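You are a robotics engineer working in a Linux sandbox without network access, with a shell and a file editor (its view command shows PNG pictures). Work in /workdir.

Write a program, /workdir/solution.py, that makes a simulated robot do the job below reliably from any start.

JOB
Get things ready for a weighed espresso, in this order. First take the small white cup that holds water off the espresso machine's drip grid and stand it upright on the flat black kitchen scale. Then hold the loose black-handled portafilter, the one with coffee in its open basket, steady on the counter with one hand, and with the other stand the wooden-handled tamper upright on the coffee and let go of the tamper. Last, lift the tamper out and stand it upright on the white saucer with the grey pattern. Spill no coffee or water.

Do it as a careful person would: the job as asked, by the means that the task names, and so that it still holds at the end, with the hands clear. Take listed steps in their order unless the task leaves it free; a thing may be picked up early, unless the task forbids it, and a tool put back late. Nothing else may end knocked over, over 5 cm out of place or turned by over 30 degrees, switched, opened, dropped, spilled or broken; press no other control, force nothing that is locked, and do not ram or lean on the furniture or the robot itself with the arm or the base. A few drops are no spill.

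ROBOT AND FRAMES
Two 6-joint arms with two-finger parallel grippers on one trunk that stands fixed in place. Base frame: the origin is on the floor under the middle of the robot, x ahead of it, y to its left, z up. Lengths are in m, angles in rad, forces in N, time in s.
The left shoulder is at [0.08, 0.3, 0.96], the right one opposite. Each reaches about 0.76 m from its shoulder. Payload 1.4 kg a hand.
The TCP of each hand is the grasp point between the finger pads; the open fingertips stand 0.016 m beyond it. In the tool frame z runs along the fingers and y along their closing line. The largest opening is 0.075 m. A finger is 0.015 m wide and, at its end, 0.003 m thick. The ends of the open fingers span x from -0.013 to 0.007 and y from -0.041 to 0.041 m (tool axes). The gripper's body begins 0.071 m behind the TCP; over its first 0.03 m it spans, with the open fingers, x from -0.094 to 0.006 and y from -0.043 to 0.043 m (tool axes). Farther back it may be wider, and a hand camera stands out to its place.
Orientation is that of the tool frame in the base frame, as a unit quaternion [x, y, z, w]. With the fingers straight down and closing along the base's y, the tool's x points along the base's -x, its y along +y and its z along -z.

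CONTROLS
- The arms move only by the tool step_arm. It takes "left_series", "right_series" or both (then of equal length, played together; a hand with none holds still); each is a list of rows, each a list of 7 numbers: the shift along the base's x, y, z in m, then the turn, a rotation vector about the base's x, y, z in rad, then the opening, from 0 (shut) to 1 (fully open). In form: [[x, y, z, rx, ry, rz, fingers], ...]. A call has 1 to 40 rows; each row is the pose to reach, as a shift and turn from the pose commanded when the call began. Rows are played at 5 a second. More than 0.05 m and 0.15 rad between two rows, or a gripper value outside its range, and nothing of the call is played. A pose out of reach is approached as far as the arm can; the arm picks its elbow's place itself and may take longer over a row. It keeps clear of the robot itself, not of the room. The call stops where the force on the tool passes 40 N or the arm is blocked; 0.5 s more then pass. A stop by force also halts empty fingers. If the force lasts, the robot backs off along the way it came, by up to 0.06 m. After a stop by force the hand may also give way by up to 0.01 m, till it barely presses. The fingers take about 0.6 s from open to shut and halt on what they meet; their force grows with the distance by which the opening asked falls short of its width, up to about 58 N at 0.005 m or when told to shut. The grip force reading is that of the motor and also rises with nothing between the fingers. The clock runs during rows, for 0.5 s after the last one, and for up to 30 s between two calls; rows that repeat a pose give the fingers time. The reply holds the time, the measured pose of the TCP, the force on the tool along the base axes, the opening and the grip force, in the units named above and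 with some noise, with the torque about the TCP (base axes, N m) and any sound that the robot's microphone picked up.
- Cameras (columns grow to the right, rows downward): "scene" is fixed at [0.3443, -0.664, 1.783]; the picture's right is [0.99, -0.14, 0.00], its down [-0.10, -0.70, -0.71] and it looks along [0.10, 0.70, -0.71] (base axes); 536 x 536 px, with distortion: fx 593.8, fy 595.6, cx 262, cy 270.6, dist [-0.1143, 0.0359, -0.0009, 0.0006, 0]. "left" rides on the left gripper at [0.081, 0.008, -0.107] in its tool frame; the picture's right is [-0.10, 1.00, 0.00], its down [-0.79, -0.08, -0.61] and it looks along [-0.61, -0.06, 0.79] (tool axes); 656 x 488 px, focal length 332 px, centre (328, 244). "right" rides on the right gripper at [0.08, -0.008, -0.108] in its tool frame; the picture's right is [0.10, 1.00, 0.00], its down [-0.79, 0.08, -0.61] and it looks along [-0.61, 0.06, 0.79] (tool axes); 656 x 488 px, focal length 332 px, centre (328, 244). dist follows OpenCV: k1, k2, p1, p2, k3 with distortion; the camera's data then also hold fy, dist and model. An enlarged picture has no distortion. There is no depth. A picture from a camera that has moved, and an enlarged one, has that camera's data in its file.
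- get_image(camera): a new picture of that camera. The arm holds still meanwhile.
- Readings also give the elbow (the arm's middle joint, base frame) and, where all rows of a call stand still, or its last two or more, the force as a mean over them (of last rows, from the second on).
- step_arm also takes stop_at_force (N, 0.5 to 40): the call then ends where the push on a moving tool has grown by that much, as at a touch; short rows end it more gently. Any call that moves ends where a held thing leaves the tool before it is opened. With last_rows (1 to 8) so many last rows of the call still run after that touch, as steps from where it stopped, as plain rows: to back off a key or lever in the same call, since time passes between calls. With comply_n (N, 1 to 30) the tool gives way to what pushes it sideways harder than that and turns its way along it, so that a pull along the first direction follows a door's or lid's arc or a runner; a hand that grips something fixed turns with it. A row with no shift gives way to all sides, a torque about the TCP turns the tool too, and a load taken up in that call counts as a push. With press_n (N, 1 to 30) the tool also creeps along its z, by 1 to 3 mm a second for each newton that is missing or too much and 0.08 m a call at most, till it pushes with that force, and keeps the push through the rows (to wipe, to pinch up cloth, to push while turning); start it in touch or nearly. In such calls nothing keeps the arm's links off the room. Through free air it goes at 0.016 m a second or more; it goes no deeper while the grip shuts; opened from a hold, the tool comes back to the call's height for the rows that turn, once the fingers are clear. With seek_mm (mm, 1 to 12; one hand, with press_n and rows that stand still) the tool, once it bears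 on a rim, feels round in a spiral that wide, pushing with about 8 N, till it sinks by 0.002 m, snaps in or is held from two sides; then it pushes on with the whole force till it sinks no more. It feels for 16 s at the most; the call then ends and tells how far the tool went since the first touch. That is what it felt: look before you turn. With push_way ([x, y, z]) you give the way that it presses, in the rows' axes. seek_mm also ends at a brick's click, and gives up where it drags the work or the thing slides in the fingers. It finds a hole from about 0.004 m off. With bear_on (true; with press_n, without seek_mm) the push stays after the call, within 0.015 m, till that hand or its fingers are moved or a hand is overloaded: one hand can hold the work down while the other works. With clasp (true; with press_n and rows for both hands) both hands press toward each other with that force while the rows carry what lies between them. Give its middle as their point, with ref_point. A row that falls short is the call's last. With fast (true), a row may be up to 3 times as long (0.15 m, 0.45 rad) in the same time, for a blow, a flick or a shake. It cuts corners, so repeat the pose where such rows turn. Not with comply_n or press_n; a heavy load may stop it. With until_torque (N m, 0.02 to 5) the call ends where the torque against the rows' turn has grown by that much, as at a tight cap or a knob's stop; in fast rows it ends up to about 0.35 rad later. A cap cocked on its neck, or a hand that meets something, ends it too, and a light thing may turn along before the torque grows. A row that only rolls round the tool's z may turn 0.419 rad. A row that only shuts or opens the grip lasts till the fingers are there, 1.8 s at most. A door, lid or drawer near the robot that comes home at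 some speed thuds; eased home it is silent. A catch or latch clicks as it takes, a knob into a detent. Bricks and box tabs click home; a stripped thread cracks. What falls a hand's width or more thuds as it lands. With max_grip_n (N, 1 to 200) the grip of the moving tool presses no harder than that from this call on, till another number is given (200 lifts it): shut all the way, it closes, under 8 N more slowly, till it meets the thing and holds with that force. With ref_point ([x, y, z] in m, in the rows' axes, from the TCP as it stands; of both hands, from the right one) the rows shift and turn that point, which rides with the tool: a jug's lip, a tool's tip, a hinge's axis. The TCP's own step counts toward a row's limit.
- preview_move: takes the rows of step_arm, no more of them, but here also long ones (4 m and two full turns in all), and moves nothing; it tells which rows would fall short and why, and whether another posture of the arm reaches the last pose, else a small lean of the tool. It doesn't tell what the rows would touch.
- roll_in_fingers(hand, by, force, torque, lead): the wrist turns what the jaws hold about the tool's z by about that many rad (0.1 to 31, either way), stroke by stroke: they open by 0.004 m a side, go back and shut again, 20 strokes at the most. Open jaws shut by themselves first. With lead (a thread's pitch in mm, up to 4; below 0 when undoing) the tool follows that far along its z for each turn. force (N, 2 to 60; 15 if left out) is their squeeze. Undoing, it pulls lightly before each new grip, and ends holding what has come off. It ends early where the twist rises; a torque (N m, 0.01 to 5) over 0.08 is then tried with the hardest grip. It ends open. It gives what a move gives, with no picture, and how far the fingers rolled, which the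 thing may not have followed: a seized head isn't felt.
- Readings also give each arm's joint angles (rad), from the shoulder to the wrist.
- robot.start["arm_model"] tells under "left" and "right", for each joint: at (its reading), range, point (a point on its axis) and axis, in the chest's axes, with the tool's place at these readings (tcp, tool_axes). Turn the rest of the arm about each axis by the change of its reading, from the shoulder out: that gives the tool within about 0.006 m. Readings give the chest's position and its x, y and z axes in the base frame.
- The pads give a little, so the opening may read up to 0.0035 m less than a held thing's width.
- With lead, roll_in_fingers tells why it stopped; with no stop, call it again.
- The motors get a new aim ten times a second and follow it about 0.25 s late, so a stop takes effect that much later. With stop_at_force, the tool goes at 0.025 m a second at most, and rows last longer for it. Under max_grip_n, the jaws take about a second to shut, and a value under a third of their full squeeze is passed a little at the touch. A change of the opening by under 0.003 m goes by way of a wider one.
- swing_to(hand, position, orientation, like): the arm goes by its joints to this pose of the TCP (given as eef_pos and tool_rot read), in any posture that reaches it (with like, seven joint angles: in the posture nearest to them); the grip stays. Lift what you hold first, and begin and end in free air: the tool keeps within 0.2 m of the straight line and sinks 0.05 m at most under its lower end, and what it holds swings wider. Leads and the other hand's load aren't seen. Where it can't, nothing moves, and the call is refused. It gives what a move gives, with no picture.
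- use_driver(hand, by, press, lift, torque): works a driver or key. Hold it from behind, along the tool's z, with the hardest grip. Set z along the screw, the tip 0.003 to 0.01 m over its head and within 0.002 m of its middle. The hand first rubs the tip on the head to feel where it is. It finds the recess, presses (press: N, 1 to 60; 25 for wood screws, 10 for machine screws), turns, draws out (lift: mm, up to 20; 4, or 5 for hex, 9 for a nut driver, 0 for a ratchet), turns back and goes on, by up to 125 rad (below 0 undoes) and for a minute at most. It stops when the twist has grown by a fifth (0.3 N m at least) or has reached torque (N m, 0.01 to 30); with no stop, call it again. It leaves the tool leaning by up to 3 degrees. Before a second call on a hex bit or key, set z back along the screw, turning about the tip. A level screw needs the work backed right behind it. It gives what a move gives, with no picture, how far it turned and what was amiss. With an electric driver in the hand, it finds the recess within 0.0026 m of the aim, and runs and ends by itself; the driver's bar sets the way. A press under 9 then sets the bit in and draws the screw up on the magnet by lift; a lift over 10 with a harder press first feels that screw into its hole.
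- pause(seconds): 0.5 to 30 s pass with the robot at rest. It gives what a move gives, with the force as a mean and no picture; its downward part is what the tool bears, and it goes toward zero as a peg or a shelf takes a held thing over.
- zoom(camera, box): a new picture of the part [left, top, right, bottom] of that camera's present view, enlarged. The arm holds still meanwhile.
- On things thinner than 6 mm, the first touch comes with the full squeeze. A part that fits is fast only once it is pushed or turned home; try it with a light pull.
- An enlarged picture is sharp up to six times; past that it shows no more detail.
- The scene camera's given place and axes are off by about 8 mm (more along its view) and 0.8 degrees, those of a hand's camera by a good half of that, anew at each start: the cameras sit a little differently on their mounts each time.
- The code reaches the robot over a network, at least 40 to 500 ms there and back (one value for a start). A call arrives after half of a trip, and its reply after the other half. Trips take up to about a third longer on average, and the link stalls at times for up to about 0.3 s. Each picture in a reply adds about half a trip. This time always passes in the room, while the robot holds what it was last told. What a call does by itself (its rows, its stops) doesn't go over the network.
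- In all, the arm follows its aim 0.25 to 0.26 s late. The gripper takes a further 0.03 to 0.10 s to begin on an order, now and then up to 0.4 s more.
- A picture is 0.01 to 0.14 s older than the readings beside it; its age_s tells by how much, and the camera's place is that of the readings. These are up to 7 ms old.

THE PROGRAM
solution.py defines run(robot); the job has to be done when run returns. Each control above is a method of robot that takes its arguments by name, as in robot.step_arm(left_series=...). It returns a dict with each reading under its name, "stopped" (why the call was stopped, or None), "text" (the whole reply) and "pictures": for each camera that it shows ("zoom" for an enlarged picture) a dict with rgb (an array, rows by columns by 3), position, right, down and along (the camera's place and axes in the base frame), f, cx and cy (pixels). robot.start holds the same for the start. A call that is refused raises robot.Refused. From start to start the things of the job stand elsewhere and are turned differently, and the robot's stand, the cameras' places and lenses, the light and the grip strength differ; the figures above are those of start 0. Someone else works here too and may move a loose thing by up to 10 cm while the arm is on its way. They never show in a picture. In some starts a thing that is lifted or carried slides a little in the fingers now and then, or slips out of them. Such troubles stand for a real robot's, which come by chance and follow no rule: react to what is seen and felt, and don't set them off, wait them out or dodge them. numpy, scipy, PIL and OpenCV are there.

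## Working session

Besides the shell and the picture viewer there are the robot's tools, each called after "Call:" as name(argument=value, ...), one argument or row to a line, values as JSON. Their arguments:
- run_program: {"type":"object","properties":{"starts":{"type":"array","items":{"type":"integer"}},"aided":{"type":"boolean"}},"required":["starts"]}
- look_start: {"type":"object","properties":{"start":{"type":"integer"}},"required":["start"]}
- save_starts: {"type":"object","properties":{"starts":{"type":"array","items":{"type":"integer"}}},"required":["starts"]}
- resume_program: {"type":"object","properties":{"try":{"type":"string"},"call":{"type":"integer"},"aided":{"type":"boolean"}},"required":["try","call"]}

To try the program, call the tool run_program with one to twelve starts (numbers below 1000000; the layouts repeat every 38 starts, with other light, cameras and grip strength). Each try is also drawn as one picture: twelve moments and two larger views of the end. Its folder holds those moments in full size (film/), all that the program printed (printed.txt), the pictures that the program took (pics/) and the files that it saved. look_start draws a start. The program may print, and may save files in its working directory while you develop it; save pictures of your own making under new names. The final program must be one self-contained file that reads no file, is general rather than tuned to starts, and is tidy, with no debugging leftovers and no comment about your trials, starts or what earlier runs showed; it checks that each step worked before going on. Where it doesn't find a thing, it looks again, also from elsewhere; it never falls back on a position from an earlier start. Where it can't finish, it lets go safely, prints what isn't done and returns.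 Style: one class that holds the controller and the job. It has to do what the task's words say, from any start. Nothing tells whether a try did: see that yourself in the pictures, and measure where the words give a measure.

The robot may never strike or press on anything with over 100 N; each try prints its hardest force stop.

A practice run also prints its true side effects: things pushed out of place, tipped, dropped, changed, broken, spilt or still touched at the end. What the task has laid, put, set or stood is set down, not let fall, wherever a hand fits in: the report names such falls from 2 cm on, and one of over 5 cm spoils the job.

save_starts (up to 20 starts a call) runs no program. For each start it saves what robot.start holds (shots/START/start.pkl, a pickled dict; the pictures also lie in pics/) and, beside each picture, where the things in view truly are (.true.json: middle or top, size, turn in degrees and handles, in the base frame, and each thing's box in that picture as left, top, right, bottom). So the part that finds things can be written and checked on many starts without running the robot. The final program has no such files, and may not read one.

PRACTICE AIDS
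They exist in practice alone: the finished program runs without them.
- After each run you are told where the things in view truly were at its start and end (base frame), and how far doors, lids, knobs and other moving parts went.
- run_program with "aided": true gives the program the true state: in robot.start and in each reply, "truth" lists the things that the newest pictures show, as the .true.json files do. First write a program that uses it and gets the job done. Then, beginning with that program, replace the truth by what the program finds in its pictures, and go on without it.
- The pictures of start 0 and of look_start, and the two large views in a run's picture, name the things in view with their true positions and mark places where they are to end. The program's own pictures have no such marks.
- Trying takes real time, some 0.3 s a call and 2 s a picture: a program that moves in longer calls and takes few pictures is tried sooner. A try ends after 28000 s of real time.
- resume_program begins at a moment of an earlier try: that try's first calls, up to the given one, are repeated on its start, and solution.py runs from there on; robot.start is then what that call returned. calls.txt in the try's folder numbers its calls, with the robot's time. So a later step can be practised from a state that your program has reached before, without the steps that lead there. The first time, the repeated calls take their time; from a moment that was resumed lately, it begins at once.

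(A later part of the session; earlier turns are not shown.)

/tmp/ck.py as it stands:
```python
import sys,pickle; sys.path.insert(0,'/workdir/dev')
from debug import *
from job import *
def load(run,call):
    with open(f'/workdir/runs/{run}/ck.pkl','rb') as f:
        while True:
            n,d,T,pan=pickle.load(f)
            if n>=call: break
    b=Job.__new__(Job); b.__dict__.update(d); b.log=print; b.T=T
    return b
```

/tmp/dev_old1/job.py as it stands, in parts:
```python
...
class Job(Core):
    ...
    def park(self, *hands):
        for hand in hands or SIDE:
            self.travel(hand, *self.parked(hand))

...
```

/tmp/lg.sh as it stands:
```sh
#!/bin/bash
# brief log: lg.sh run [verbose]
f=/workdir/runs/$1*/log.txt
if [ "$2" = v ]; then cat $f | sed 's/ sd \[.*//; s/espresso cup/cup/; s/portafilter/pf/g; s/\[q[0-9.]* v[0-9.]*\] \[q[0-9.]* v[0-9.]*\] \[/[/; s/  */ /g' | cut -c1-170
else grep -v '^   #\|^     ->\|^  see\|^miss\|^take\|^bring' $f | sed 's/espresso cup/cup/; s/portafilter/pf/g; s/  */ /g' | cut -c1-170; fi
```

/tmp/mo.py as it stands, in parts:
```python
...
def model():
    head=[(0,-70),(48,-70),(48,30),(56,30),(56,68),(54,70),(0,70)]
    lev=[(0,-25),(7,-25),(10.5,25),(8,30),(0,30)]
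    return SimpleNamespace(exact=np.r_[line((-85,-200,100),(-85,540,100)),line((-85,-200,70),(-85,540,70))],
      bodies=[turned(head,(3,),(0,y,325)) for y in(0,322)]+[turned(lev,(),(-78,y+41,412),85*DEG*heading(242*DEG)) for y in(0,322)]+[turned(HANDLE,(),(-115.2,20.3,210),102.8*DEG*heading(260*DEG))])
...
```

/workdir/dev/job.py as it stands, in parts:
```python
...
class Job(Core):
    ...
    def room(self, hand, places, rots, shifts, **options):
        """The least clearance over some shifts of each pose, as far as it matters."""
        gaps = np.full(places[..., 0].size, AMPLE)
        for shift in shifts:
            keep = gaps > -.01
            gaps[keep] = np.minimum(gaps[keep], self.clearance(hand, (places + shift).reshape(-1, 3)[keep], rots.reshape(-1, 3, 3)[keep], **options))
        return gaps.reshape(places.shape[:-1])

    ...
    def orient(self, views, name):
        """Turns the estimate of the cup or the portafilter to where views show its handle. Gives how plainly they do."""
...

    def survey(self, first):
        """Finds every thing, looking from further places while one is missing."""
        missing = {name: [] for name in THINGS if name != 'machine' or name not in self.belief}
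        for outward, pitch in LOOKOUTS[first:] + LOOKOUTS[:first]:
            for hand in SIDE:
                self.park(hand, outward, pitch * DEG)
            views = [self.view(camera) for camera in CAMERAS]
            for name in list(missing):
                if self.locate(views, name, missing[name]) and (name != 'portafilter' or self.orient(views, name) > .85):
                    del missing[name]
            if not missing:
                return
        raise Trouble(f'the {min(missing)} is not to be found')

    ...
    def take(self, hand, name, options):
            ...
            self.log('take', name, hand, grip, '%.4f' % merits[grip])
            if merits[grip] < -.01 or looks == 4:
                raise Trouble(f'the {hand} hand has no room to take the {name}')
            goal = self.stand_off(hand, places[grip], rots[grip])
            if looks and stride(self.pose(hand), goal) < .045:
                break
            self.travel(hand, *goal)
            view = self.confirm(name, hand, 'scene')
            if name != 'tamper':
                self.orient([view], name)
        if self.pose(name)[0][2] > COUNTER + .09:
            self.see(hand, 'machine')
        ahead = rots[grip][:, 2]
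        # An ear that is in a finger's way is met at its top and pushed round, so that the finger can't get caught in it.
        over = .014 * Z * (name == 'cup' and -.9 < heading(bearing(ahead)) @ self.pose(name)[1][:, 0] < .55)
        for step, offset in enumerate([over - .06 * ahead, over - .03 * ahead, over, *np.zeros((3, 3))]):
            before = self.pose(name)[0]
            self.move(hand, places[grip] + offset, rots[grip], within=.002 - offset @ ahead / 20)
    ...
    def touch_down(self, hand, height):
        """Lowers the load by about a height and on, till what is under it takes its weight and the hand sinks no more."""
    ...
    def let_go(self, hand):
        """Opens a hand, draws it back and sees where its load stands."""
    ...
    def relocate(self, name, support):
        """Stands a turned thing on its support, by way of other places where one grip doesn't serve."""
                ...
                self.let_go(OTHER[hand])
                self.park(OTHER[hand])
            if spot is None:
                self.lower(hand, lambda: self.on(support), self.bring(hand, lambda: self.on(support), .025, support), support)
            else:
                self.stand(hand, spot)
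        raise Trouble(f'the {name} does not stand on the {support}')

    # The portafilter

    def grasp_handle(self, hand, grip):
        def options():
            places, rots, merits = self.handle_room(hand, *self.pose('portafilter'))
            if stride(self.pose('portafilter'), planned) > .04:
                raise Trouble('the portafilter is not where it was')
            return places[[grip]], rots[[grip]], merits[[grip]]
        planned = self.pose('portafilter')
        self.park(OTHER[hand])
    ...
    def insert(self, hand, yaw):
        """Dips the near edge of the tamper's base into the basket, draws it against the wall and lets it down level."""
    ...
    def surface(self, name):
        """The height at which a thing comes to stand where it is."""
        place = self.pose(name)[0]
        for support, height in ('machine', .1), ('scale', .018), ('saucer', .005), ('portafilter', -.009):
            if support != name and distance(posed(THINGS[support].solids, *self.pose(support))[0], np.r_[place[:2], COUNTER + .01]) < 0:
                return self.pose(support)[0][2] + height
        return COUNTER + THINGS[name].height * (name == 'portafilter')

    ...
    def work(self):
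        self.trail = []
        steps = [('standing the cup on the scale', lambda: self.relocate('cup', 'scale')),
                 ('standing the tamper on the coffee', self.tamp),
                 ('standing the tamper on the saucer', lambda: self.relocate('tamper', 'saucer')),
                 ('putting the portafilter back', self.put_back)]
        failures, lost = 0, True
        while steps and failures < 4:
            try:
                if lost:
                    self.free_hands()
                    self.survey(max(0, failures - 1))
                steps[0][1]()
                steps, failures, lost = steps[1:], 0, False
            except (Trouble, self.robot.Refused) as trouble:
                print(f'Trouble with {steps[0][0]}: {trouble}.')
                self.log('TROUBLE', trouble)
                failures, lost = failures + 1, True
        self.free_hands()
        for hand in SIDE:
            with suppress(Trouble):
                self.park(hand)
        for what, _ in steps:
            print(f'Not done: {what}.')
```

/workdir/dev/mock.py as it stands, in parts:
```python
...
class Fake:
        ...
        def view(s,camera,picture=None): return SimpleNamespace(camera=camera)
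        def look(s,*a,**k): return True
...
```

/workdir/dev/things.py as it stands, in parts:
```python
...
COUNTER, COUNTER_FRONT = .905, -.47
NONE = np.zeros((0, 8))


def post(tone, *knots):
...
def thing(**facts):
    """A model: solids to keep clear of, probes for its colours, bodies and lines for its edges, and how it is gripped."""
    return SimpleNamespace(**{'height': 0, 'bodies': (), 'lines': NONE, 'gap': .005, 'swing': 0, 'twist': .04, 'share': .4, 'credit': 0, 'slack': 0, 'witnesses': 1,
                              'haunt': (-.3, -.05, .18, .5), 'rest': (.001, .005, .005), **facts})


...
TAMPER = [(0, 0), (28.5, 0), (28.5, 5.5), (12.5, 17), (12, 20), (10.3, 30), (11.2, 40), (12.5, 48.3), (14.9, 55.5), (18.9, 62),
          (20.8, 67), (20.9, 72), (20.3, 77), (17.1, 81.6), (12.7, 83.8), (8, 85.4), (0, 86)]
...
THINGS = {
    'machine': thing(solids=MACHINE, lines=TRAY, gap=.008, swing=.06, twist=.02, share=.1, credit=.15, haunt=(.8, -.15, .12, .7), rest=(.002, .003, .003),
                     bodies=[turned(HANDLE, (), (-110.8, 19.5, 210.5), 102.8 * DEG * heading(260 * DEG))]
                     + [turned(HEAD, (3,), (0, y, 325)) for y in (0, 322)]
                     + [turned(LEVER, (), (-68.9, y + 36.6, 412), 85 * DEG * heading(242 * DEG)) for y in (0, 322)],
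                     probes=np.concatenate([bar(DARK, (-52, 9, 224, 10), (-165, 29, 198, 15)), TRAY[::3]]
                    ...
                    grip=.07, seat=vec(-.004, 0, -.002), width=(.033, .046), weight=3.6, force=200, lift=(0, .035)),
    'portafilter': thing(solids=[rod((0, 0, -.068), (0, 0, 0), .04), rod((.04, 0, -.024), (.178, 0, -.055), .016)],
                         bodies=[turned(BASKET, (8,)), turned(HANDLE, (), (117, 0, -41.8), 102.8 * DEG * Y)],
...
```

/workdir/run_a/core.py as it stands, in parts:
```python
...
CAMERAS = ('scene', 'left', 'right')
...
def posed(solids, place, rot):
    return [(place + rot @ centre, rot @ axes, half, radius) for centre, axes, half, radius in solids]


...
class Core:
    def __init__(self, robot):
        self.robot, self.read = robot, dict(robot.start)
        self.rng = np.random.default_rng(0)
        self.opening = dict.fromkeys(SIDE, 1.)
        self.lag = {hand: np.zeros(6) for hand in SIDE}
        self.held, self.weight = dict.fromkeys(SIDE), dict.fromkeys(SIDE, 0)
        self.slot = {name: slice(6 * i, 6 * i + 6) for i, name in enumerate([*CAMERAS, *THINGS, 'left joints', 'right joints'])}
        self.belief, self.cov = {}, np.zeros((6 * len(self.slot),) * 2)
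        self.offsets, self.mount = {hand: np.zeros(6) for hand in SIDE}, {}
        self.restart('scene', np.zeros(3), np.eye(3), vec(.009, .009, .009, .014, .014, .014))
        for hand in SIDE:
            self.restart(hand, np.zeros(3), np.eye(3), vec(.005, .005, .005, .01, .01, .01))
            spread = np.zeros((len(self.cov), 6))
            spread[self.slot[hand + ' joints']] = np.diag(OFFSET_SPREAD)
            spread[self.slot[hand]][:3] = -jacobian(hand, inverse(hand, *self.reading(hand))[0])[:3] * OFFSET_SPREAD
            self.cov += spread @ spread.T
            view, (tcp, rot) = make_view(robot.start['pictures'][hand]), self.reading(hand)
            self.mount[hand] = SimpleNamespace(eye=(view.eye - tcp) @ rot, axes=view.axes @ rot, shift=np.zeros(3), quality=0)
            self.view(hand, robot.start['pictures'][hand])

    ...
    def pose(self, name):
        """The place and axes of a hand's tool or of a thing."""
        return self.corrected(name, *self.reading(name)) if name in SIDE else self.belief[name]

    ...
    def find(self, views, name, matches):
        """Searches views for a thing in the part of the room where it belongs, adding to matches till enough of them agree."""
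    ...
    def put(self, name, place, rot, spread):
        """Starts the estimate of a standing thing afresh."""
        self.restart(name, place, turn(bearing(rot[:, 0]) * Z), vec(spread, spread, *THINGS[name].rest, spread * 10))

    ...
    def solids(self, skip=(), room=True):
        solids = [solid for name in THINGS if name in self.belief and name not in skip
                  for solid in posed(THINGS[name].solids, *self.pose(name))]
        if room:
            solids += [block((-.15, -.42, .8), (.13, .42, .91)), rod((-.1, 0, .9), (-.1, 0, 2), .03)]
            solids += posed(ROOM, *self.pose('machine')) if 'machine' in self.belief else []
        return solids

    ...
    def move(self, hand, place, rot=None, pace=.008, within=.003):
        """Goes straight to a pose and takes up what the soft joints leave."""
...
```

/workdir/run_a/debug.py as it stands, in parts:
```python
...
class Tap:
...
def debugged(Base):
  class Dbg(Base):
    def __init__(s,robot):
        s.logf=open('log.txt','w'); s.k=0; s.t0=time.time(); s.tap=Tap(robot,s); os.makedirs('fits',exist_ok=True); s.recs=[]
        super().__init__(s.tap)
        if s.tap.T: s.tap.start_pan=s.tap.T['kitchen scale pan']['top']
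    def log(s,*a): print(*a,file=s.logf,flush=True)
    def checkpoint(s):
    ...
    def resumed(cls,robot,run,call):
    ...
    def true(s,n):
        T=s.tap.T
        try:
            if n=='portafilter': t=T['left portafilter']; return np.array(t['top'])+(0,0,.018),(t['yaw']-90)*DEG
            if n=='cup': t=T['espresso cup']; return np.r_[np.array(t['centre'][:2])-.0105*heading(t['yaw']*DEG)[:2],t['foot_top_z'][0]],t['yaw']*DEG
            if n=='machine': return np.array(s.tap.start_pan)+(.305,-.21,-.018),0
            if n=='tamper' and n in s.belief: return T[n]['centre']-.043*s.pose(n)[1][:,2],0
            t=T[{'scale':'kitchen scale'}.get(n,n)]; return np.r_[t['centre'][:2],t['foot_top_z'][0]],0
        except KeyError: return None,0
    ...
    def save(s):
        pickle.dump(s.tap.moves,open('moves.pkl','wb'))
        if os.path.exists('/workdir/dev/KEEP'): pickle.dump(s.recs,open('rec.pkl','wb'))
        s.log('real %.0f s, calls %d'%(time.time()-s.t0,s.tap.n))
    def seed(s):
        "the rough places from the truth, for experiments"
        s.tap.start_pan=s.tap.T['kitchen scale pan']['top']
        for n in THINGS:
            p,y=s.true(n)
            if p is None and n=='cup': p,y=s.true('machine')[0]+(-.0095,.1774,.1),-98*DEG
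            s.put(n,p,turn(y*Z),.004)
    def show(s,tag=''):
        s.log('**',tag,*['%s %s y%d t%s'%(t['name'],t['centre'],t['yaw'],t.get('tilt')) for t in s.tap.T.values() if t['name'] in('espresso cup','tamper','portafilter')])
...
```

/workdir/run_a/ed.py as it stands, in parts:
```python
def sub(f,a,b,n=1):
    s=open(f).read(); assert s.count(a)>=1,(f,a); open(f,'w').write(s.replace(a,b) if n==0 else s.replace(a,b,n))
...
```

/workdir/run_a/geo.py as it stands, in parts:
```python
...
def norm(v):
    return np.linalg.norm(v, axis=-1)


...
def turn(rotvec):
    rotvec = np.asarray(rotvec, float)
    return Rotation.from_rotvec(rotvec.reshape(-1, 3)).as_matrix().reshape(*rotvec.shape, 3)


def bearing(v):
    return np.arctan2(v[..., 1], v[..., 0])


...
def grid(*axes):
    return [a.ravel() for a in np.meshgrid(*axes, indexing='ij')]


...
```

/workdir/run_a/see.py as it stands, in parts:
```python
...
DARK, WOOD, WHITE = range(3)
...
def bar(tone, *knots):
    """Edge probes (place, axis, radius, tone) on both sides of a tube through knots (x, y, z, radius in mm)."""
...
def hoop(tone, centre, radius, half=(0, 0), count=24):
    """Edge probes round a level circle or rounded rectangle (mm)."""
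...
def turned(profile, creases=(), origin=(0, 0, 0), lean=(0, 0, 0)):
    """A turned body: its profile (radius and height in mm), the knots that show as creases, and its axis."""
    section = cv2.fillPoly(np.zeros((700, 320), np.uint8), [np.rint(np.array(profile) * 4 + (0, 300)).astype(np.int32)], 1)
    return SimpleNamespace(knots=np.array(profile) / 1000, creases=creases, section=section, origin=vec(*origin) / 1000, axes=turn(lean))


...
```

```bash
cd /workdir; ls runs/031_start211/pics | grep png | awk -F_ '$1>275 && $1<312' | tr '\n' ' '; cat dev/truth.py; cat mont.py
```

```text
277_left.png 282_left.png 286_left.png 290_left.png 293_left.png 295_left.png 297_left.png 302_left.png 307_left.png import json,numpy as np
def layout(i):
    T={}
    for c in ['scene','left','right']:
        for t in json.load(open(f'/workdir/shots/{i}/pics/000_{c}.true.json'))['things']: T.setdefault(t['name'],t)
    return from_truth(T)
def from_truth(T):
    o=np.array(T['kitchen scale pan']['top'])-[.478,.28,.923]
    return dict(o=o,cup=o+[.7735,.2474,1.005],scale=o+[.46,.28,.923],tamper=np.r_[T['tamper']['centre'][:2],.905],saucer=np.r_[T['saucer']['centre'][:2],.905],
      basket=np.r_[T['left portafilter']['top'][:2],.973],yaw=np.radians(T['left portafilter']['yaw']-90))
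import sys
from PIL import Image
def mont(files,out,cols=3,scale=1.0):
    ims=[Image.open(f).convert('RGB') if isinstance(f,str) else Image.fromarray(f) for f in files]
    w=int(max(i.width for i in ims)*scale); h=int(max(i.height for i in ims)*scale)
    rows=(len(ims)+cols-1)//cols
    W=Image.new('RGB',(w*cols,h*rows))
    for k,im in enumerate(ims):
        if scale!=1: im=im.resize((int(im.width*scale),int(im.height*scale)),Image.LANCZOS)
        W.paste(im,(k%cols*w,k//cols*h))
    W.save(out)
if __name__=='__main__':
    mont(sys.argv[4:],sys.argv[1],int(sys.argv[2]),float(sys.argv[3]))
```

```bash
cd /workdir/runs/031_start211; ls pics | grep png | sed -n '95,135p' | tr '\n' ' '; ls fits | sed -n '215,262p' | tr '\n' ' '
```

```text
257_right.png 261_left.png 263_left.png 265_left.png 267_left.png 270_left.png 272_left.png 273_left.png 275_left.png 277_left.png 282_left.png 286_left.png 290_left.png 293_left.png 295_left.png 297_left.png 302_left.png 307_left.png 312_left.png 313_scene.png 318_scene.png 319_left.png 320_right.png 323_scene.png 324_left.png 325_right.png 328_scene.png 329_left.png 330_right.png 333_scene.png 334_left.png 335_right.png 338_scene.png 339_left.png 340_right.png 343_scene.png 344_left.png 345_right.png 348_scene.png 349_left.png 350_right.png 215_left_tamper.jpg 216_left_tamper.jpg 217_left_tamper.jpg 218_left_tamper.jpg 219_scene_tamper.jpg 220_scene_tamper.jpg 221_left_tamper.jpg 222_left_tamper.jpg 223_left_tamper.jpg 224_left_tamper.jpg 225_left_tamper.jpg 226_scene_tamper.jpg 227_scene_tamper.jpg 228_scene_tamper.jpg 229_scene_tamper.jpg 230_scene_tamper.jpg 231_scene_scale.jpg 232_left_scale.jpg 233_scene_saucer.jpg 234_right_saucer.jpg 235_scene_tamper.jpg 236_scene_tamper.jpg 237_right_tamper.jpg 238_right_tamper.jpg 239_scene_tamper.jpg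 240_scene_tamper.jpg 241_scene_tamper.jpg 242_scene_tamper.jpg 243_scene_tamper.jpg 244_right_tamper.jpg 245_right_tamper.jpg 246_right_tamper.jpg 247_right_tamper.jpg 248_right_tamper.jpg 249_scene_portafilter.jpg 250_left_portafilter.jpg 251_left_portafilter.jpg 252_right_portafilter.jpg 253_scene_cup.jpg 254_scene_cup.jpg 255_left_cup.jpg 256_left_cup.jpg 257_scene_tamper.jpg 258_scene_tamper.jpg 259_right_tamper.jpg 260_right_tamper.jpg 261_scene_tamper.jpg 262_scene_tamper.jpg 
```

```bash
cd /workdir/runs/031_start211/pics; python /workdir/mont.py /tmp/a.png 3 0.8 312_left.png 318_scene.png 319_left.png 320_right.png 324_left.png 325_right.png
```

```text
(no output)
```

View /tmp/a.png

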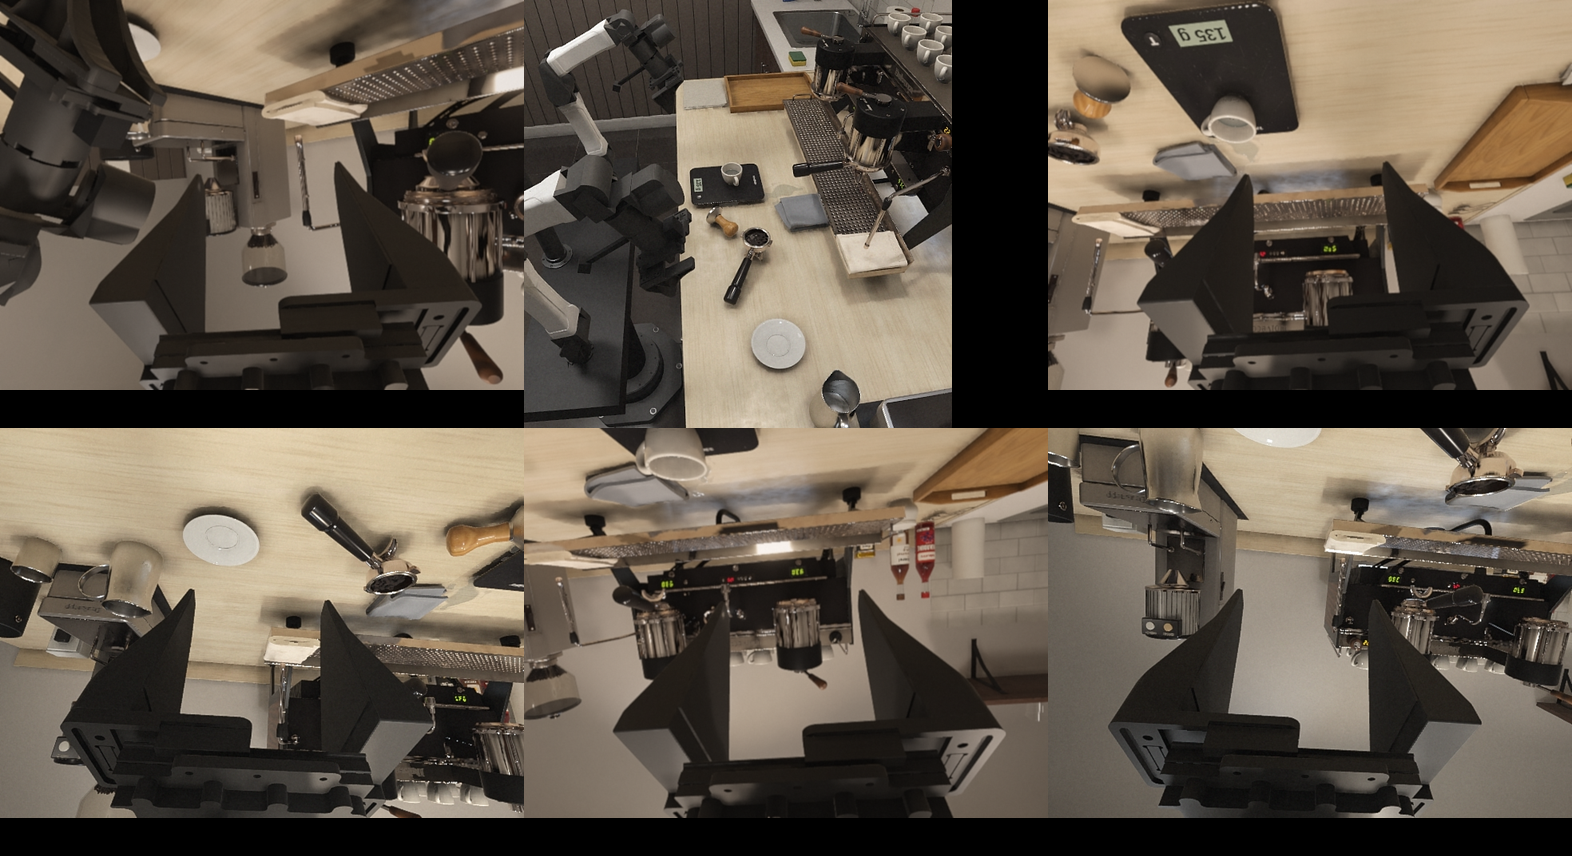

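```bash
cd /workdir; cat dev/ed.py; python - <<'E'
import sys; sys.path.insert(0,'dev')
from ed import sub
sub('dev/things.py',"""'bodies': (), 'lines': NONE,""","""'bodies': (), 'lines': NONE, 'handle': NONE,""")
sub('dev/things.py',"""    'portafilter': thing(""","""    'toppled tamper': thing(solids=[rod((.07, 0, .029), (.058, 0, .028), .0285), rod((.07, 0, .029), (-.016, 0, .019), .021)],
                            bodies=[turned(TAMPER, (2,), (69.5, 0, 28.9), -96.7 * DEG * Y)],
                            probes=np.r_[bar(WOOD, (48, 0, 26, 11), (26, 0, 24, 11.5), (4, 0, 21, 20), (-9, 0, 20, 20)),
                                         hoop(WOOD, (2, 0, 21), 18, count=12)[6:16]],
                            swing=np.pi, twist=.1, witnesses=2, rest=(.003, .01, .04), width=(.033, .046), force=12),
    'portafilter': thing(""")
E
cat > /tmp/t1.py <<'E'
import sys; sys.path.insert(0,'/tmp')
from ck import *
import json
from PIL import Image
def pic(run,n,cam):
    d=json.load(open(f'/workdir/runs/{run}/pics/{n}_{cam}.json')); d['rgb']=np.array(Image.open(f'/workdir/runs/{run}/pics/{n}_{cam}.png').convert('RGB')); return d
print(hoop(WOOD,(2,0,21),18,count=12)[:,:3]*1e3)
print(open('/workdir/runs/031_start211/pics/319_left.json').read()[:600])
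E
python /tmp/t1.py; ls runs/030_* -d | head -20; python - <<'E'
import pickle,glob
f=sorted(glob.glob('/workdir/runs/030_*/look.pkl')); print(len(f)); d=pickle.load(open(f[0],'rb')); print(type(d),len(d)); 
x=d[0] if isinstance(d,(list,tuple)) else d
print(type(x), x.keys() if hasattr(x,'keys') else [type(y) for y in x])
E
ls /tmp/*.py
```

```text
def sub(f,a,b,n=1):
    s=open(f).read(); assert s.count(a)>=1,(f,a); open(f,'w').write(s.replace(a,b) if n==0 else s.replace(a,b,n))
def cut(f,a,b,new):
    s=open(f).read(); i=s.index(a); j=s.index(b,i); open(f,'w').write(s[:i]+new+s[j:])
[[ 20.       0.      21.    ]
 [ 17.5885   9.      21.    ]
 [ 11.      15.5885  21.    ]
 [  2.      18.      21.    ]
 [ -7.      15.5885  21.    ]
 [-13.5885   9.      21.    ]
 [-16.       0.      21.    ]
 [-13.5885  -9.      21.    ]
 [ -7.     -15.5885  21.    ]
 [  2.     -18.      21.    ]
 [ 11.     -15.5885  21.    ]
 [ 17.5885  -9.      21.    ]]
{"position": [0.1852, 0.3055, 1.195], "right": [0.0697, 0.9976, -0.0007], "down": [0.3539, -0.0241, 0.935], "along": [0.9327, -0.0655, -0.3546], "f": 332.1, "cx": 328.0, "cy": 244.0, "age_s": 0.092}
runs/030_start120
runs/030_start126
runs/030_start133
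runs/030_start143
runs/030_start153
runs/030_start161
runs/030_start163
runs/030_start165
runs/030_start169
runs/030_start188
runs/030_start81
runs/030_start96
12
<class 'list'> 3
<class 'tuple'> [<class 'dict'>, <class 'dict'>]
/tmp/arm1.py
/tmp/arm2.py
/tmp/arm3.py
/tmp/arm4.py
/tmp/arm5.py
/tmp/b1.py
/tmp/ba.py
/tmp/built.py
/tmp/c1.py
/tmp/c2.py
/tmp/c3.py
/tmp/cal.py
/tmp/cal2.py
/tmp/ck.py
/tmp/core_old.py
/tmp/core_v1.py
/tmp/cupc.py
/tmp/cupd.py
/tmp/cupe.py
/tmp/cupreach.py
/tmp/ekf.py
/tmp/h.py
/tmp/h2.py
/tmp/l.py
/tmp/l2.py
/tmp/l3.py
/tmp/l4.py
/tmp/m1.py
/tmp/m1s.py
/tmp/m2.py
/tmp/m3.py
/tmp/mo.py
/tmp/mv.py
/tmp/ori.py
/tmp/replay.py
/tmp/s1.py
/tmp/s2.py
/tmp/s3.py
/tmp/slips.py
/tmp/study.py
/tmp/sv.py
/tmp/sv2.py
/tmp/t.py
/tmp/t1.py
/tmp/t2.py
/tmp/t3.py
/tmp/t4.py
/tmp/tab.py
/tmp/things_v1.py
/tmp/top.py
/tmp/v1.py
```

```bash
cd /workdir; cat /tmp/sv2.py; sed -i 's/hoop(WOOD, (2, 0, 21), 18, count=12)\[6:16\]/hoop(WOOD, (2, 0, 21), 18, count=12)[3:10]/' dev/things.py
```

```text
import sys,pickle,glob; sys.path.insert(0,'/workdir/dev')
from debug import *
from job import *
from truth import layout
for d in sys.argv[1:]:
    n=int(d.split('start')[1]); R=pickle.load(open(d+'/look.pkl','rb')); W=layout(n%38)
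    b=Job.__new__(Job); b.__dict__.update(R[0][0]); b.log=lambda *a:None; M=[]; t=time.time()
    for k,(st,pics) in enumerate(R):
        b.read=st['read']
        if k:
            for h in SIDE: b.doubt(h,.002,.002,.003,.006,.006,.006)
        ok=b.locate([b.view(c,pics[c]) for c in CAMERAS],'cup',M)
        if ok: break
    print(n,k,ok,len(M),ok and np.round((b.pose('cup')[0]-W['cup'])*1e3),ok and int(bearing(b.pose('cup')[1][:,0])/DEG),'%.0fs'%(time.time()-t))
```

```bash
cd /workdir; grep -n "toppled" -A5 dev/things.py | head; cat > /tmp/t1.py <<'E'
import sys,glob; sys.path.insert(0,'/tmp')
from ck import *
import json
from PIL import Image
def pic(run,n,cam):
    d=json.load(open(f'/workdir/runs/{run}/pics/{n}_{cam}.json')); d['rgb']=np.array(Image.open(f'/workdir/runs/{run}/pics/{n}_{cam}.png').convert('RGB')); return d
def grow(b):
    "make an old checkpoint fit the present list of things"
    old=b.slot; names=[*CAMERAS,*THINGS,'left joints','right joints']
    b.slot={name:slice(6*i,6*i+6) for i,name in enumerate(names)}
    idx=np.concatenate([np.arange(b.slot[n].start,b.slot[n].stop) for n in old]); cov=np.zeros((6*len(names),)*2); cov[np.ix_(idx,idx)]=b.cov; b.cov=cov
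    return b
if __name__=='__main__':
  if sys.argv[1]=='p':
    for call,n in (284,318),(294,328):
        b=grow(load('031_start211',call)); t=time.time()
        views=[b.view(c,pic('031_start211',n+i,c)) for i,c in enumerate(CAMERAS)]
        b.belief.pop('tamper')
        ok=b.find(views,'toppled tamper',[]); print(ok,ok and (b.pose('toppled tamper')[0],bearing(b.pose('toppled tamper')[1][:,0])/DEG),time.time()-t,b.T['tamper'])
  else:
    for d in sorted(glob.glob('/workdir/runs/030_*')):
        R=pickle.load(open(d+'/look.pkl','rb')); print(d[-8:],end=' ')
        for st,pics in R:
            b=Job.__new__(Job); b.__dict__.update(st); grow(b); L=[]; b.log=lambda *a:L.append(a[2:]) if a[0]=='find' and a[3] else None
            b.belief.pop('tamper',None)
            print(b.find([b.view(c,pics[c]) for c in CAMERAS],'toppled tamper',[]),[(a[0],a[1][0]) for a in L],end=' ')
        print(flush=True)
E
(OMP_NUM_THREADS=1 python /tmp/t1.py p > /tmp/o1 2>&1 &) ; OMP_NUM_THREADS=1 python /tmp/t1.py n; cat /tmp/o1
```

```text
52:    'toppled tamper': thing(solids=[rod((.07, 0, .029), (.058, 0, .028), .0285), rod((.07, 0, .029), (-.016, 0, .019), .021)],
53-                            bodies=[turned(TAMPER, (2,), (69.5, 0, 28.9), -96.7 * DEG * Y)],
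54-                            probes=np.r_[bar(WOOD, (48, 0, 26, 11), (26, 0, 24, 11.5), (4, 0, 21, 20), (-9, 0, 20, 20)),
55-                                         hoop(WOOD, (2, 0, 21), 18, count=12)[3:10]],
56-                            swing=np.pi, twist=.1, witnesses=2, rest=(.003, .01, .04), width=(.033, .046), force=12),
57-    'portafilter': thing(solids=[rod((0, 0, -.068), (0, 0, 0), .04), rod((.04, 0, -.024), (.178, 0, -.055), .016)],
start120 False [] False [] False [] 
start126 False [('scene', '1.06 q0.69 v0.71')] False [('scene', '1.10 q0.71 v0.79')] False [('scene', '1.12 q0.73 v0.78')] 
start133 False [('scene', '1.01 q0.69 v0.33')] False [] False [] 
start143 False [] False [] False [] 
start153 False [('scene', '1.16 q0.81 v0.97')] False [('scene', '1.22 q0.85 v0.90')] False [('scene', '1.23 q0.89 v1.00')] 
start161 False [('scene', '1.15 q0.78 v1.00'), ('left', '1.05 q0.71 v0.53')] False [('scene', '1.16 q0.80 v1.00')] False [('scene', '1.23 q0.83 v1.00')] 
start163 False [] False [] False [('scene', '0.84 q0.67 v0.71')] 
start165 False [('left', '1.00 q0.68 v0.53')] False [] False [('right', '1.06 q0.72 v0.64')] 
start169 False [('scene', '1.00 q0.70 v1.00')] False [('scene', '1.09 q0.78 v1.00')] False [('scene', '1.04 q0.73 v1.00')] 
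start188 False [('right', '0.89 q0.67 v0.71')] False [] False [] 
_start81 False [] False [] False [] 
_start96 False [] False [] False [] 
find toppled tamper scene ('1.19 q0.81 v1.00', array([ 0.4539, -0.014 ,  0.9067]))
find toppled tamper left ('1.07 q0.83 v0.88', array([ 0.4564, -0.0156,  0.8956]))
True (array([ 0.4542, -0.0147,  0.905 ]), np.float64(128.54803407407175)) 7.622727870941162 {'name': 'tamper', 'centre': [0.437, 0.005, 0.93], 'size': [0.057, 0.057, 0.086], 'yaw': -129.0, 'tilt': 96, 'foot_top_z': [0.887, 0.972]}
find toppled tamper scene ('1.21 q0.82 v1.00', array([ 0.454 , -0.0122,  0.9047]))
find toppled tamper left ('1.11 q0.95 v0.69', array([ 0.4614, -0.0236,  0.9042]))
True (array([ 0.4538, -0.0133,  0.9057]), np.float64(128.19390761242974)) 4.743546485900879 {'name': 'tamper', 'centre': [0.437, 0.005, 0.93], 'size': [0.057, 0.057, 0.086], 'yaw': -129.0, 'tilt': 96, 'foot_top_z': [0.887, 0.972]}
```

```bash
cd /workdir; python - <<'E'
import sys; sys.path.insert(0,'dev')
from ed import sub
J='dev/job.py'
sub('dev/things.py',"    'toppled tamper': thing(solids=[rod((.07, 0, .029), (.058, 0, .028), .0285), rod((.07, 0, .029), (-.016, 0, .019), .021)],","    TOPPLED: thing(solids=[rod((.07, 0, .029), (.058, 0, .028), .0285), rod((.07, 0, .029), (-.016, 0, .019), .021)],")
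s=open('dev/things.py').read()
i=s.index('    TOPPLED: thing'); j=s.index("    'portafilter': thing")
s=s[:i]+s[i:j].replace('\n'+' '*28,'\n'+' '*19)+s[j:]
s=s.replace("NONE = np.zeros((0, 8))\n","NONE = np.zeros((0, 8))\nTOPPLED = 'toppled tamper'\n")
open('dev/things.py','w').write(s)
sub(J,"""        missing = {name: [] for name in THINGS if name != 'machine' or name not in self.belief}
""","""        again = 'machine' in self.belief
        missing = {name: [] for name in THINGS if name != TOPPLED and not (again and name == 'machine')}
        self.belief.pop(TOPPLED, None)
""")
sub(J,"""            for name in list(missing):
                if self.locate""","""            if again and 'tamper' in missing and self.topple(views):
                del missing['tamper']
            for name in list(missing):
                if self.locate""")
sub(J,"""    def survey(self, first):""","""    def topple(self, views):
        \"\"\"Takes the tamper for toppled if two views agree on that; in a single one it looks much the same standing.\"\"\"
        standing = self.belief.pop('tamper', None)
        if not self.find(views, TOPPLED, []) and standing:
            self.belief['tamper'] = standing
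        return TOPPLED in self.belief

    def survey(self, first):""")
sub(J,"""            if name != 'tamper':
                self.orient([view], name)""","""            if len(model.handle):
                self.orient([view], name)""")
sub(J,"""    # The portafilter
""","""    def stand_up(self):
        \"\"\"Lifts the toppled tamper by its knob, held so lightly that it swings upright, and sets it down.\"\"\"
        def options(hand):
            place, rot = self.pose(TOPPLED)
            rots = turn(bearing(rot[:, 0]) * Z) @ aim(*grid((0, np.pi), pitches))
            places = place + .021 * Z - rots @ THINGS['tamper'].seat
            gaps = self.room(hand, places, rots, [0, -.05 * rots[..., 2], rot @ rise], skip=[TOPPLED],
                             more=posed(THINGS[TOPPLED].solids[:1], place, rot), width=OPENING, alone=True)
            return places, rots, gaps - .003 * rots[:, 2, 2]

        pitches, rise = np.arange(30, 151, 10) * DEG, vec(.03, 0, .062)
        hand = max(SIDE, key=lambda hand: options(hand)[2].max())
        self.park(OTHER[hand])
        self.take(hand, TOPPLED, partial(options, hand))
        tcp, rot = self.pose(hand)[0], self.belief.pop(TOPPLED)[1]
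        self.put('tamper', tcp - THINGS['tamper'].grip * Z, rot, .005)
        self.held[hand] = 'tamper'
        self.move(hand, tcp + rot @ rise, pace=.004)
        self.show('hung')
        self.touch_down(hand, self.pose('tamper')[0][2] - self.surface('tamper'))
        self.let_go(hand)

    # The portafilter
""")
sub(J,"""                    self.survey(max(0, failures - 1))
""","""                    self.survey(max(0, failures - 1))
                    if TOPPLED in self.belief:
                        self.stand_up()
""")
sub(J,"gaps - .003 * rots[:, 2, 2]","gaps - .003 * norm(rots[:, :2, 2])")
sub('dev/debug.py',"""        os.makedirs('fits',exist_ok=True); s.recs=[]
        return s""","""        os.makedirs('fits',exist_ok=True); s.recs=[]
        old=s.slot; names=[*CAMERAS,*THINGS,'left joints','right joints']; s.slot={name:slice(6*i,6*i+6) for i,name in enumerate(names)}
        idx=np.concatenate([np.arange(s.slot[n].start,s.slot[n].stop) for n in old]); cov=np.zeros((6*len(names),)*2); cov[np.ix_(idx,idx)]=s.cov; s.cov=cov
        return s""")
sub('dev/debug.py',"""            if n=='machine':""","""            if n==TOPPLED: return (np.r_[T['tamper']['centre'][:2],COUNTER]-.027*s.pose(n)[1][:,0] if n in s.belief else None),0
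            if n=='machine':""")
sub('dev/debug.py',"for n in THINGS:\n            p,y","for n in set(THINGS)-{TOPPLED}:\n            p,y")
E
cp dev/*.py run_a/; cat > solution.py <<'E'
import sys; sys.path.insert(0,'/workdir/run_a')
from debug import *
from job import Job
def run(robot):
    b=debugged(Job).resumed(robot,'031_start211',284)
    try:
        b.survey(0); b.stand_up(); b.relocate('tamper','saucer'); b.park('left'); b.park('right')
    except Exception: b.log(traceback.format_exc()); print('EXC')
    b.save()
E
cat > /tmp/t2.py <<'E'
import sys; sys.path.insert(0,'/tmp')
from t1 import *
b=grow(load('031_start211',284)); b.log=print
views=[b.view(c,pic('031_start211',318+i,c)) for i,c in enumerate(CAMERAS)]
print(b.topple(views))
def take(hand,name,options):
    p,r,m=options(); print(hand,np.round(m.reshape(2,-1)*1e3)); raise SystemExit
b.take=take; b.park=lambda *a:None; b.stand_up()
E
python /tmp/t2.py
```

```text
find toppled tamper scene ('1.19 q0.81 v1.00', array([ 0.4539, -0.014 ,  0.9067]))
find toppled tamper left ('1.07 q0.83 v0.88', array([ 0.4564, -0.0156,  0.8956]))
True
left [[-500. -433. -353. -262. -181. -176. -172. -170. -170. -172. -176. -182. -190.]
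 [ -17.  -10.   13.   13.   13.  -41. -150. -251. -343. -423. -492. -548. -590.]]
```

Call:
resume_program(
  try="031_start211",
  call=284,
  aided=true,
)

```text
start 211: the program ran to its end; ended at 824 s after 44 calls; force stops 0; side effects: spilled 10 ml or g; spilled 4 ml, which were soaked up; something was spilt; picture: runs/032_start211/film.png
truly, at the start (base frame, m): espresso cup middle [0.772, 0.137, 1.032], turned -98.0 degrees; kitchen scale pan top [0.478, 0.18, 0.923], turned -90.0 degrees; portafilter middle [0.489, -0.148, 0.938], turned -58.0 degrees; tamper middle [0.437, -0.003, 0.948], turned 118.0 degrees; left portafilter top [0.548, -0.111, 0.955], turned -58.0 degrees; saucer middle [0.521, -0.356, 0.913], turned -98.0 degrees; kitchen scale tare button middle [0.374, 0.125, 0.924], slid to -0.0 (shut 0.0, open 0.002); kitchen scale middle [0.46, 0.18, 0.914], turned -90.0 degrees; steel milk jug middle [0.598, -0.53, 0.96], turned -95.0 degrees; dosing cup middle [0.6, -0.68, 0.935], turned -90.0 degrees; top barista drawers barista drawer middle [0.55, 0.58, 0.779], slid to 0.0 (shut 0.0, open 0.475)
truly, at the end (base frame, m): espresso cup middle [0.481, 0.17, 0.95], turned -77.0 degrees; kitchen scale pan top [0.478, 0.18, 0.923], turned -90.0 degrees; portafilter middle [0.476, -0.153, 0.938], turned -30.0 degrees; tamper middle [0.518, -0.354, 0.953], turned 117.0 degrees; left portafilter top [0.511, -0.092, 0.955], turned -30.0 degrees; saucer middle [0.521, -0.356, 0.913], turned -98.0 degrees; kitchen scale middle [0.46, 0.18, 0.914], turned -90.0 degrees; kitchen scale tare button middle [0.374, 0.125, 0.924], slid to -0.0 (shut 0.0, open 0.002); steel milk jug middle [0.598, -0.53, 0.96], turned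 -95.0 degrees; tea towel middle [0.425, 0.761, 0.908], its own corners [[0.339, 0.649, 0.906], [0.346, 0.648, 0.908], [0.344, 0.657, 0.909], [0.342, 0.658, 0.911]], 26% lying open
truly, parts that move: kitchen scale tare button slides from 0 (shut) to 2 (open) mm: -0 at the start, -0 to -0 on the way, -0 at the end; top barista drawers barista drawer slides from 0 (shut) to 475 (open) mm: 0 at the start, 0 to 0 on the way, 0 at the end; hot water spout turns from -24 (shut) to 24 (open) degrees: 0 at the start, 0 to 0 on the way, 0 at the end; left brew lever turns from -28 (shut) to 28 (open) degrees: -28 at the start, -28 to -28 on the way, -28 at the end; right brew lever turns from -28 (shut) to 28 (open) degrees: -28 at the start, -28 to -28 on the way, -28 at the end; main switch turns from -35 (shut) to 35 (open) degrees: 35 at the start, 35 to 35 on the way, 35 at the end; steam wand turns from 0 (shut) to 30 (open) degrees: -0 at the start, -0 to -0 on the way, -0 at the end; right group heater switch turns from 20 (shut) to -20 (open) degrees: -20 at the start, -20 to -20 on the way, -20 at the end
```

```bash
cd /workdir; /tmp/lg.sh 032_start211 v | sed -n '/^take/,$p' | head -70 | cut -c1-200
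```

```text
take toppled tamper left (np.int64(17),) 0.0134
 #289 t727.5 l n28 d [ 125.7 -293.3 -149.2] p [0.4347, 0.0079, 1.0016] F [-4.1, 3.6, -2.7] w 0.0751 0.1 
 see 249 (#290) left toppled tamper [q0.80 v1.00] d [-2.3 -2. 1.8] r [-1.3 1.2 -0.3]
 -> [ 0.4547 -0.0145 0.9056] err [1. 1.8 0.4] tilt [-0.7 0.6] cam b [ 2.8 4.1 -4.2] w [ 1.9 -1.2 -1.2]
take toppled tamper left (np.int64(17),) 0.0136
 #291 t730.2 l n5 d [ 3.3 -8.9 -21.7] p [0.4365, -0.0008, 0.9811] F [-4.4, 3.9, -3.0] w 0.0751 0.1 
 see 250 (#292) left toppled tamper [q0.81 v1.00] d [-0.1 0. -0.2] r [ 0. -0.2 -0.2]
 -> [ 0.4547 -0.0145 0.9056] err [1.1 1.8 0.4] tilt [-0.7 0.6] cam b [ 2.8 4.1 -4.1] w [ 1.8 -1.2 -1.2]
miss [-0.8497 1.1762 57.3395]
 #293 t733.3 l n6 d [ 8.1 -5.5 -25.6] p [0.4457, -0.0086, 0.9578] F [1.0, 0.1, 0.7] w 0.0751 0.0 
 see 251 (#294) left toppled tamper [q0.74 v1.00] d [ 0.6 0.5 -0.5] r [ 0.8 -1. -0.3]
 see 252 (#294) left toppled tamper [q0.68 v1.00] d [-0.6 -0.4 -0.5] r [-1.7 2.2 0.1]
 -> [ 0.4547 -0.0145 0.9056] err [1.1 1.8 0.3] tilt [-0.7 0.6] cam b [ 2.6 3.8 -3.7] w [ 1.9 -1.2 -1.1]
miss [ 2.4687 -0.8922 31.7592]
 #295 t736.8 l n6 d [ 4.3 -6.9 -30.8] p [0.4512, -0.0153, 0.9265] F [-0.3, 1.1, 0.7] w 0.0751 0.0 
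 see 253 (#296) left toppled tamper [q0.87 v0.97] d [-0.1 0.1 -0.9] r [ 0.6 -0. -0.1]
 -> [ 0.4547 -0.0145 0.9056] err [1. 1.8 0.4] tilt [-0.6 0.5] cam b [ 2.6 3.8 -3. ] w [ 1.9 -1.2 -1.1]
miss [ 0.2621 -1.1275 0.0468]
 #297 t742.1 l n6 d [0. 0. 0.] p [0.4503, -0.0169, 0.9244] F [-2.0, 2.7, 2.5] w 0.0416 13.1 {'max_grip_n': 12} 
** taken cup [0.481, 0.17, 0.95] y-77 t0 pf [0.476, -0.153, 0.938] y-30 t2 tamper [0.436, 0.004, 0.929] y-130 t96
 #298 t748.1 l n27 d [-14.9 22.4 88.2] p [0.4307, 0.0082, 0.9839] F [0.0, -1.3, -5.4] w 0.0416 14.0 
** hung cup [0.481, 0.17, 0.95] y-77 t0 pf [0.476, -0.153, 0.938] y-30 t2 tamper [0.426, 0.01, 0.956] y163 t5
 #299 t750.8 l n10 d [ -2.7 2.8 -28.7] p [0.4309, 0.0075, 0.9773] F [2.1, -3.1, 1.8] w 0.0416 13.7 
** down 0.0067 of 0.0109 cup [0.481, 0.17, 0.95] y-77 t0 pf [0.476, -0.153, 0.938] y-30 t2 tamper [0.426, 0.01, 0.95] y163 t4
 #300 t752.0 l n2 d [0. 0. 0.] p [0.4308, 0.0075, 0.9774] F [2.7, -1.0, 1.9] w 0.0748 0.0 {'max_grip_n': 200} 
 #301 t754.6 l n10 d [-12.2 15.4 47.6] p [0.4181, 0.0232, 1.0246] F [-4.4, 1.3, -2.4] w 0.0748 0.1 
 see 254 (#302) left tamper [q0.87 v1.00] d [-6.7 -0.5 2.2] r [ 0.4 0.7 -0.7]
 -> [0.4299 0.0107 0.9053] err [5.1 3.6 0.3] tilt [ 0.2 -0.2] cam b [ 5.2 4.2 -3.8] w [ 1.9 -1.3 -1.1]
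** stood cup [0.481, 0.17, 0.95] y-77 t0 pf [0.476, -0.153, 0.938] y-30 t2 tamper [0.425, 0.007, 0.948] y163 t0
plan tamper right None 0.0250 pitch 52
 #303 t762.9 l n31 d [-140.9 393.3 111.5] p [0.2783, 0.4164, 1.1373] F [-0.9, -1.6, -3.6] w 0.0748 0.1 
take tamper right (np.int64(5), np.int64(25)) 0.0300
 #304 t768.6 r n25 d [ 97. 409.4 -51.4] p [0.3762, -0.0222, 1.0861] F [-6.1, -4.8, -4.9] w 0.0751 0.1 
 see 255 (#305) right tamper [q0.96 v0.83] d [-4.8 0.9 1.5] r [0. 0.5 2.5]
 -> [0.4291 0.0107 0.9057] err [4.4 3.8 0.7] tilt [ 0.3 -0.3] cam b [ 5.9 -4.7 -7.3] w [-1. 1.2 -1.2]
take tamper right (np.int64(5), np.int64(25)) 0.0300
 #306 t772.9 r n11 d [ 17.6 7.7 -66.1] p [0.3936, -0.0109, 1.0243] F [-0.4, 1.3, 1.7] w 0.0751 0.0 
 see 256 (#307) right tamper [q0.94 v1.00] d [ 1.3 -2.7 0.1] r [ 0.1 -0.3 0.9]
 -> [0.4291 0.0104 0.9056] err [4.3 3.5 0.6] tilt [ 0.3 -0.1] cam b [ 4.7 -2. -7.1] w [-1.1 1.1 -1.3]
miss [-1.5625 -2.1692 58.7191]
 #308 t777.0 r n6 d [ 15.5 9.8 -22. ] p [0.4085, -0.0021, 1.0026] F [-1.1, -0.5, 0.4] w 0.0751 0.1 
 see 257 (#309) right tamper [q0.92 v1.00] d [ 0.3 -0.1 0.1] r [ 0. -0.1 -0.6]
 -> [0.4292 0.0104 0.9056] err [4.3 3.5 0.6] tilt [ 0.2 -0. ] cam b [ 4.4 -1.6 -7.1] w [-1.1 1.1 -1.4]
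miss [-1.173 0.2751 31.0386]
 #310 t781.3 r n6 d [ 14.6 12.3 -24.3] p [0.4237, 0.0103, 0.9793] F [-0.7, -0.1, 0.4] w 0.0751 0.1 
 see 258 (#311) right tamper [q0.91 v1.00] d [ 0.1 0.2 -0.2] r [-0. 0.1 1.3]
 -> [0.4292 0.0104 0.9056] err [4.4 3.5 0.6] tilt [ 0.3 -0. ] cam b [ 4.5 -1.5 -7. ] w [-1.1 1.1 -1.4]
miss [0.3105 0.4723 0.6092]
 #312 t785.6 r n2 d [0. 0. 0.] p [0.4234, 0.0107, 0.9792] F [-1.3, 0.0, 1.2] w 0.0416 50.7 {'max_grip_n': 200} 
** taken cup [0.481, 0.17, 0.95] y-77 t0 pf [0.476, -0.153, 0.938] y-30 t2 tamper [0.425, 0.007, 0.948] y163 t0
 #313 t789.0 r n14 d [ 8.6 7.4 60.8] p [0.4256, 0.0113, 1.016] F [-4.9, -3.4, -6.7] w 0.0416 50.8 
 see 259 (#314) right tamper [q0.88 v0.83] d [-0.3 0.5 0.2] r [ 0.2 -0.1 -4.4]
 -> [0.4312 0.0114 0.9425] err [4.1 3.4 1.5] tilt [-0.1 -0. ] cam b [ 4.3 -1.6 -7.1] w [-1.1 1.2 -1.3]
** lifted cup [0.481, 0.17, 0.95] y-77 t0 pf [0.476, -0.153, 0.938] y-30 t2 tamper [0.427, 0.008, 0.984] y163 t0
bring [83.3519 0. ] 0.0250
 #315 t795.4 r n19 d [ -61.4 -197.5 17.8] p [0.3662, -0.1791, 1.0369] F [2.9, 2.6, -2.1] w 0.0413 50.4 
 see 260 (#316) right tamper [q0.85 v0.84] d [-1.1 0.3 -7.6] r [0.7 0.3 5.7]
 -> [ 0.3702 -0.1796 0.9589] err [3.5 2.4 2.9] tilt [ 0.4 -0.1] cam b [ 4.2 -0.8 -6.6] w [-0.6 0.8 -1.3]
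 #317 t801.5 r n18 d [ 118.9 -111.2 -17.5] p [0.4767, -0.2912, 1.0169] F [-3.3, -0.8, -4.3] w 0.0413 49.2 
 see 261 (#318) right tamper [q0.97 v0.87] d [ 0.1 0.3 -9.5] r [ 0.6 1.1 -2.6]
 MOVED tamper [ 0.0001 0.0003 -0.0095 0.0102 0.0187 -0.0453]
 -> [ 0.4814 -0.2871 0.9291] err [4.6 4.5 1.1] tilt [ 0.4 -0.5] cam b [ 3.6 3.5 -6.9] w [ 0.1 1.2 -1.3]
 see 262 (#319) right saucer [q1.00 v0.67] d [4.4 2.1 0.8] r [ 0.1 -1.5 0.3]
 -> [ 0.5234 -0.3538 0.9051] err [2.4 2.2 0.1] tilt [-0. 0.] cam b [ 2.2 1.1 -8.5] w [ 0. 1.6 -1.6]
 #320 t807.1 r n12 d [ 42.2 -69.6 9.5] p [0.519, -0.3566, 1.0228] F [-4.8, 1.9, -6.6] w 0.0413 49.4 
 see 263 (#321) right tamper [q0.97 v0.88] d [ 0. 0.2 -0. ] r [ 0.3 0.2 -0. ]
 -> [ 0.5226 -0.3542 0.9333] err [ 2.8 -0.1 -0.7] tilt [0.2 0.2] cam b [ 2.3 2.8 -8.6] w [ 0.3 1.7 -1.6]
 #322 t810.6 r n5 d [ -3.5 1.1 -12.5] p [0.5191, -0.3567, 1.006] F [2.7, -0.1, -3.4] w 0.0413 49.0 
 see 264 (#323) right tamper [q0.89 v0.79] d [ 0.5 0.2 -0.1] r [ 0.2 -0.1 0.9]
 -> [ 0.5232 -0.3536 0.9165] err [3.3 0.2 0.5] tilt [ 0.2 -0.3] cam b [ 2.4 2.8 -8.6] w [ 0.4 1.8 -1.6]
```

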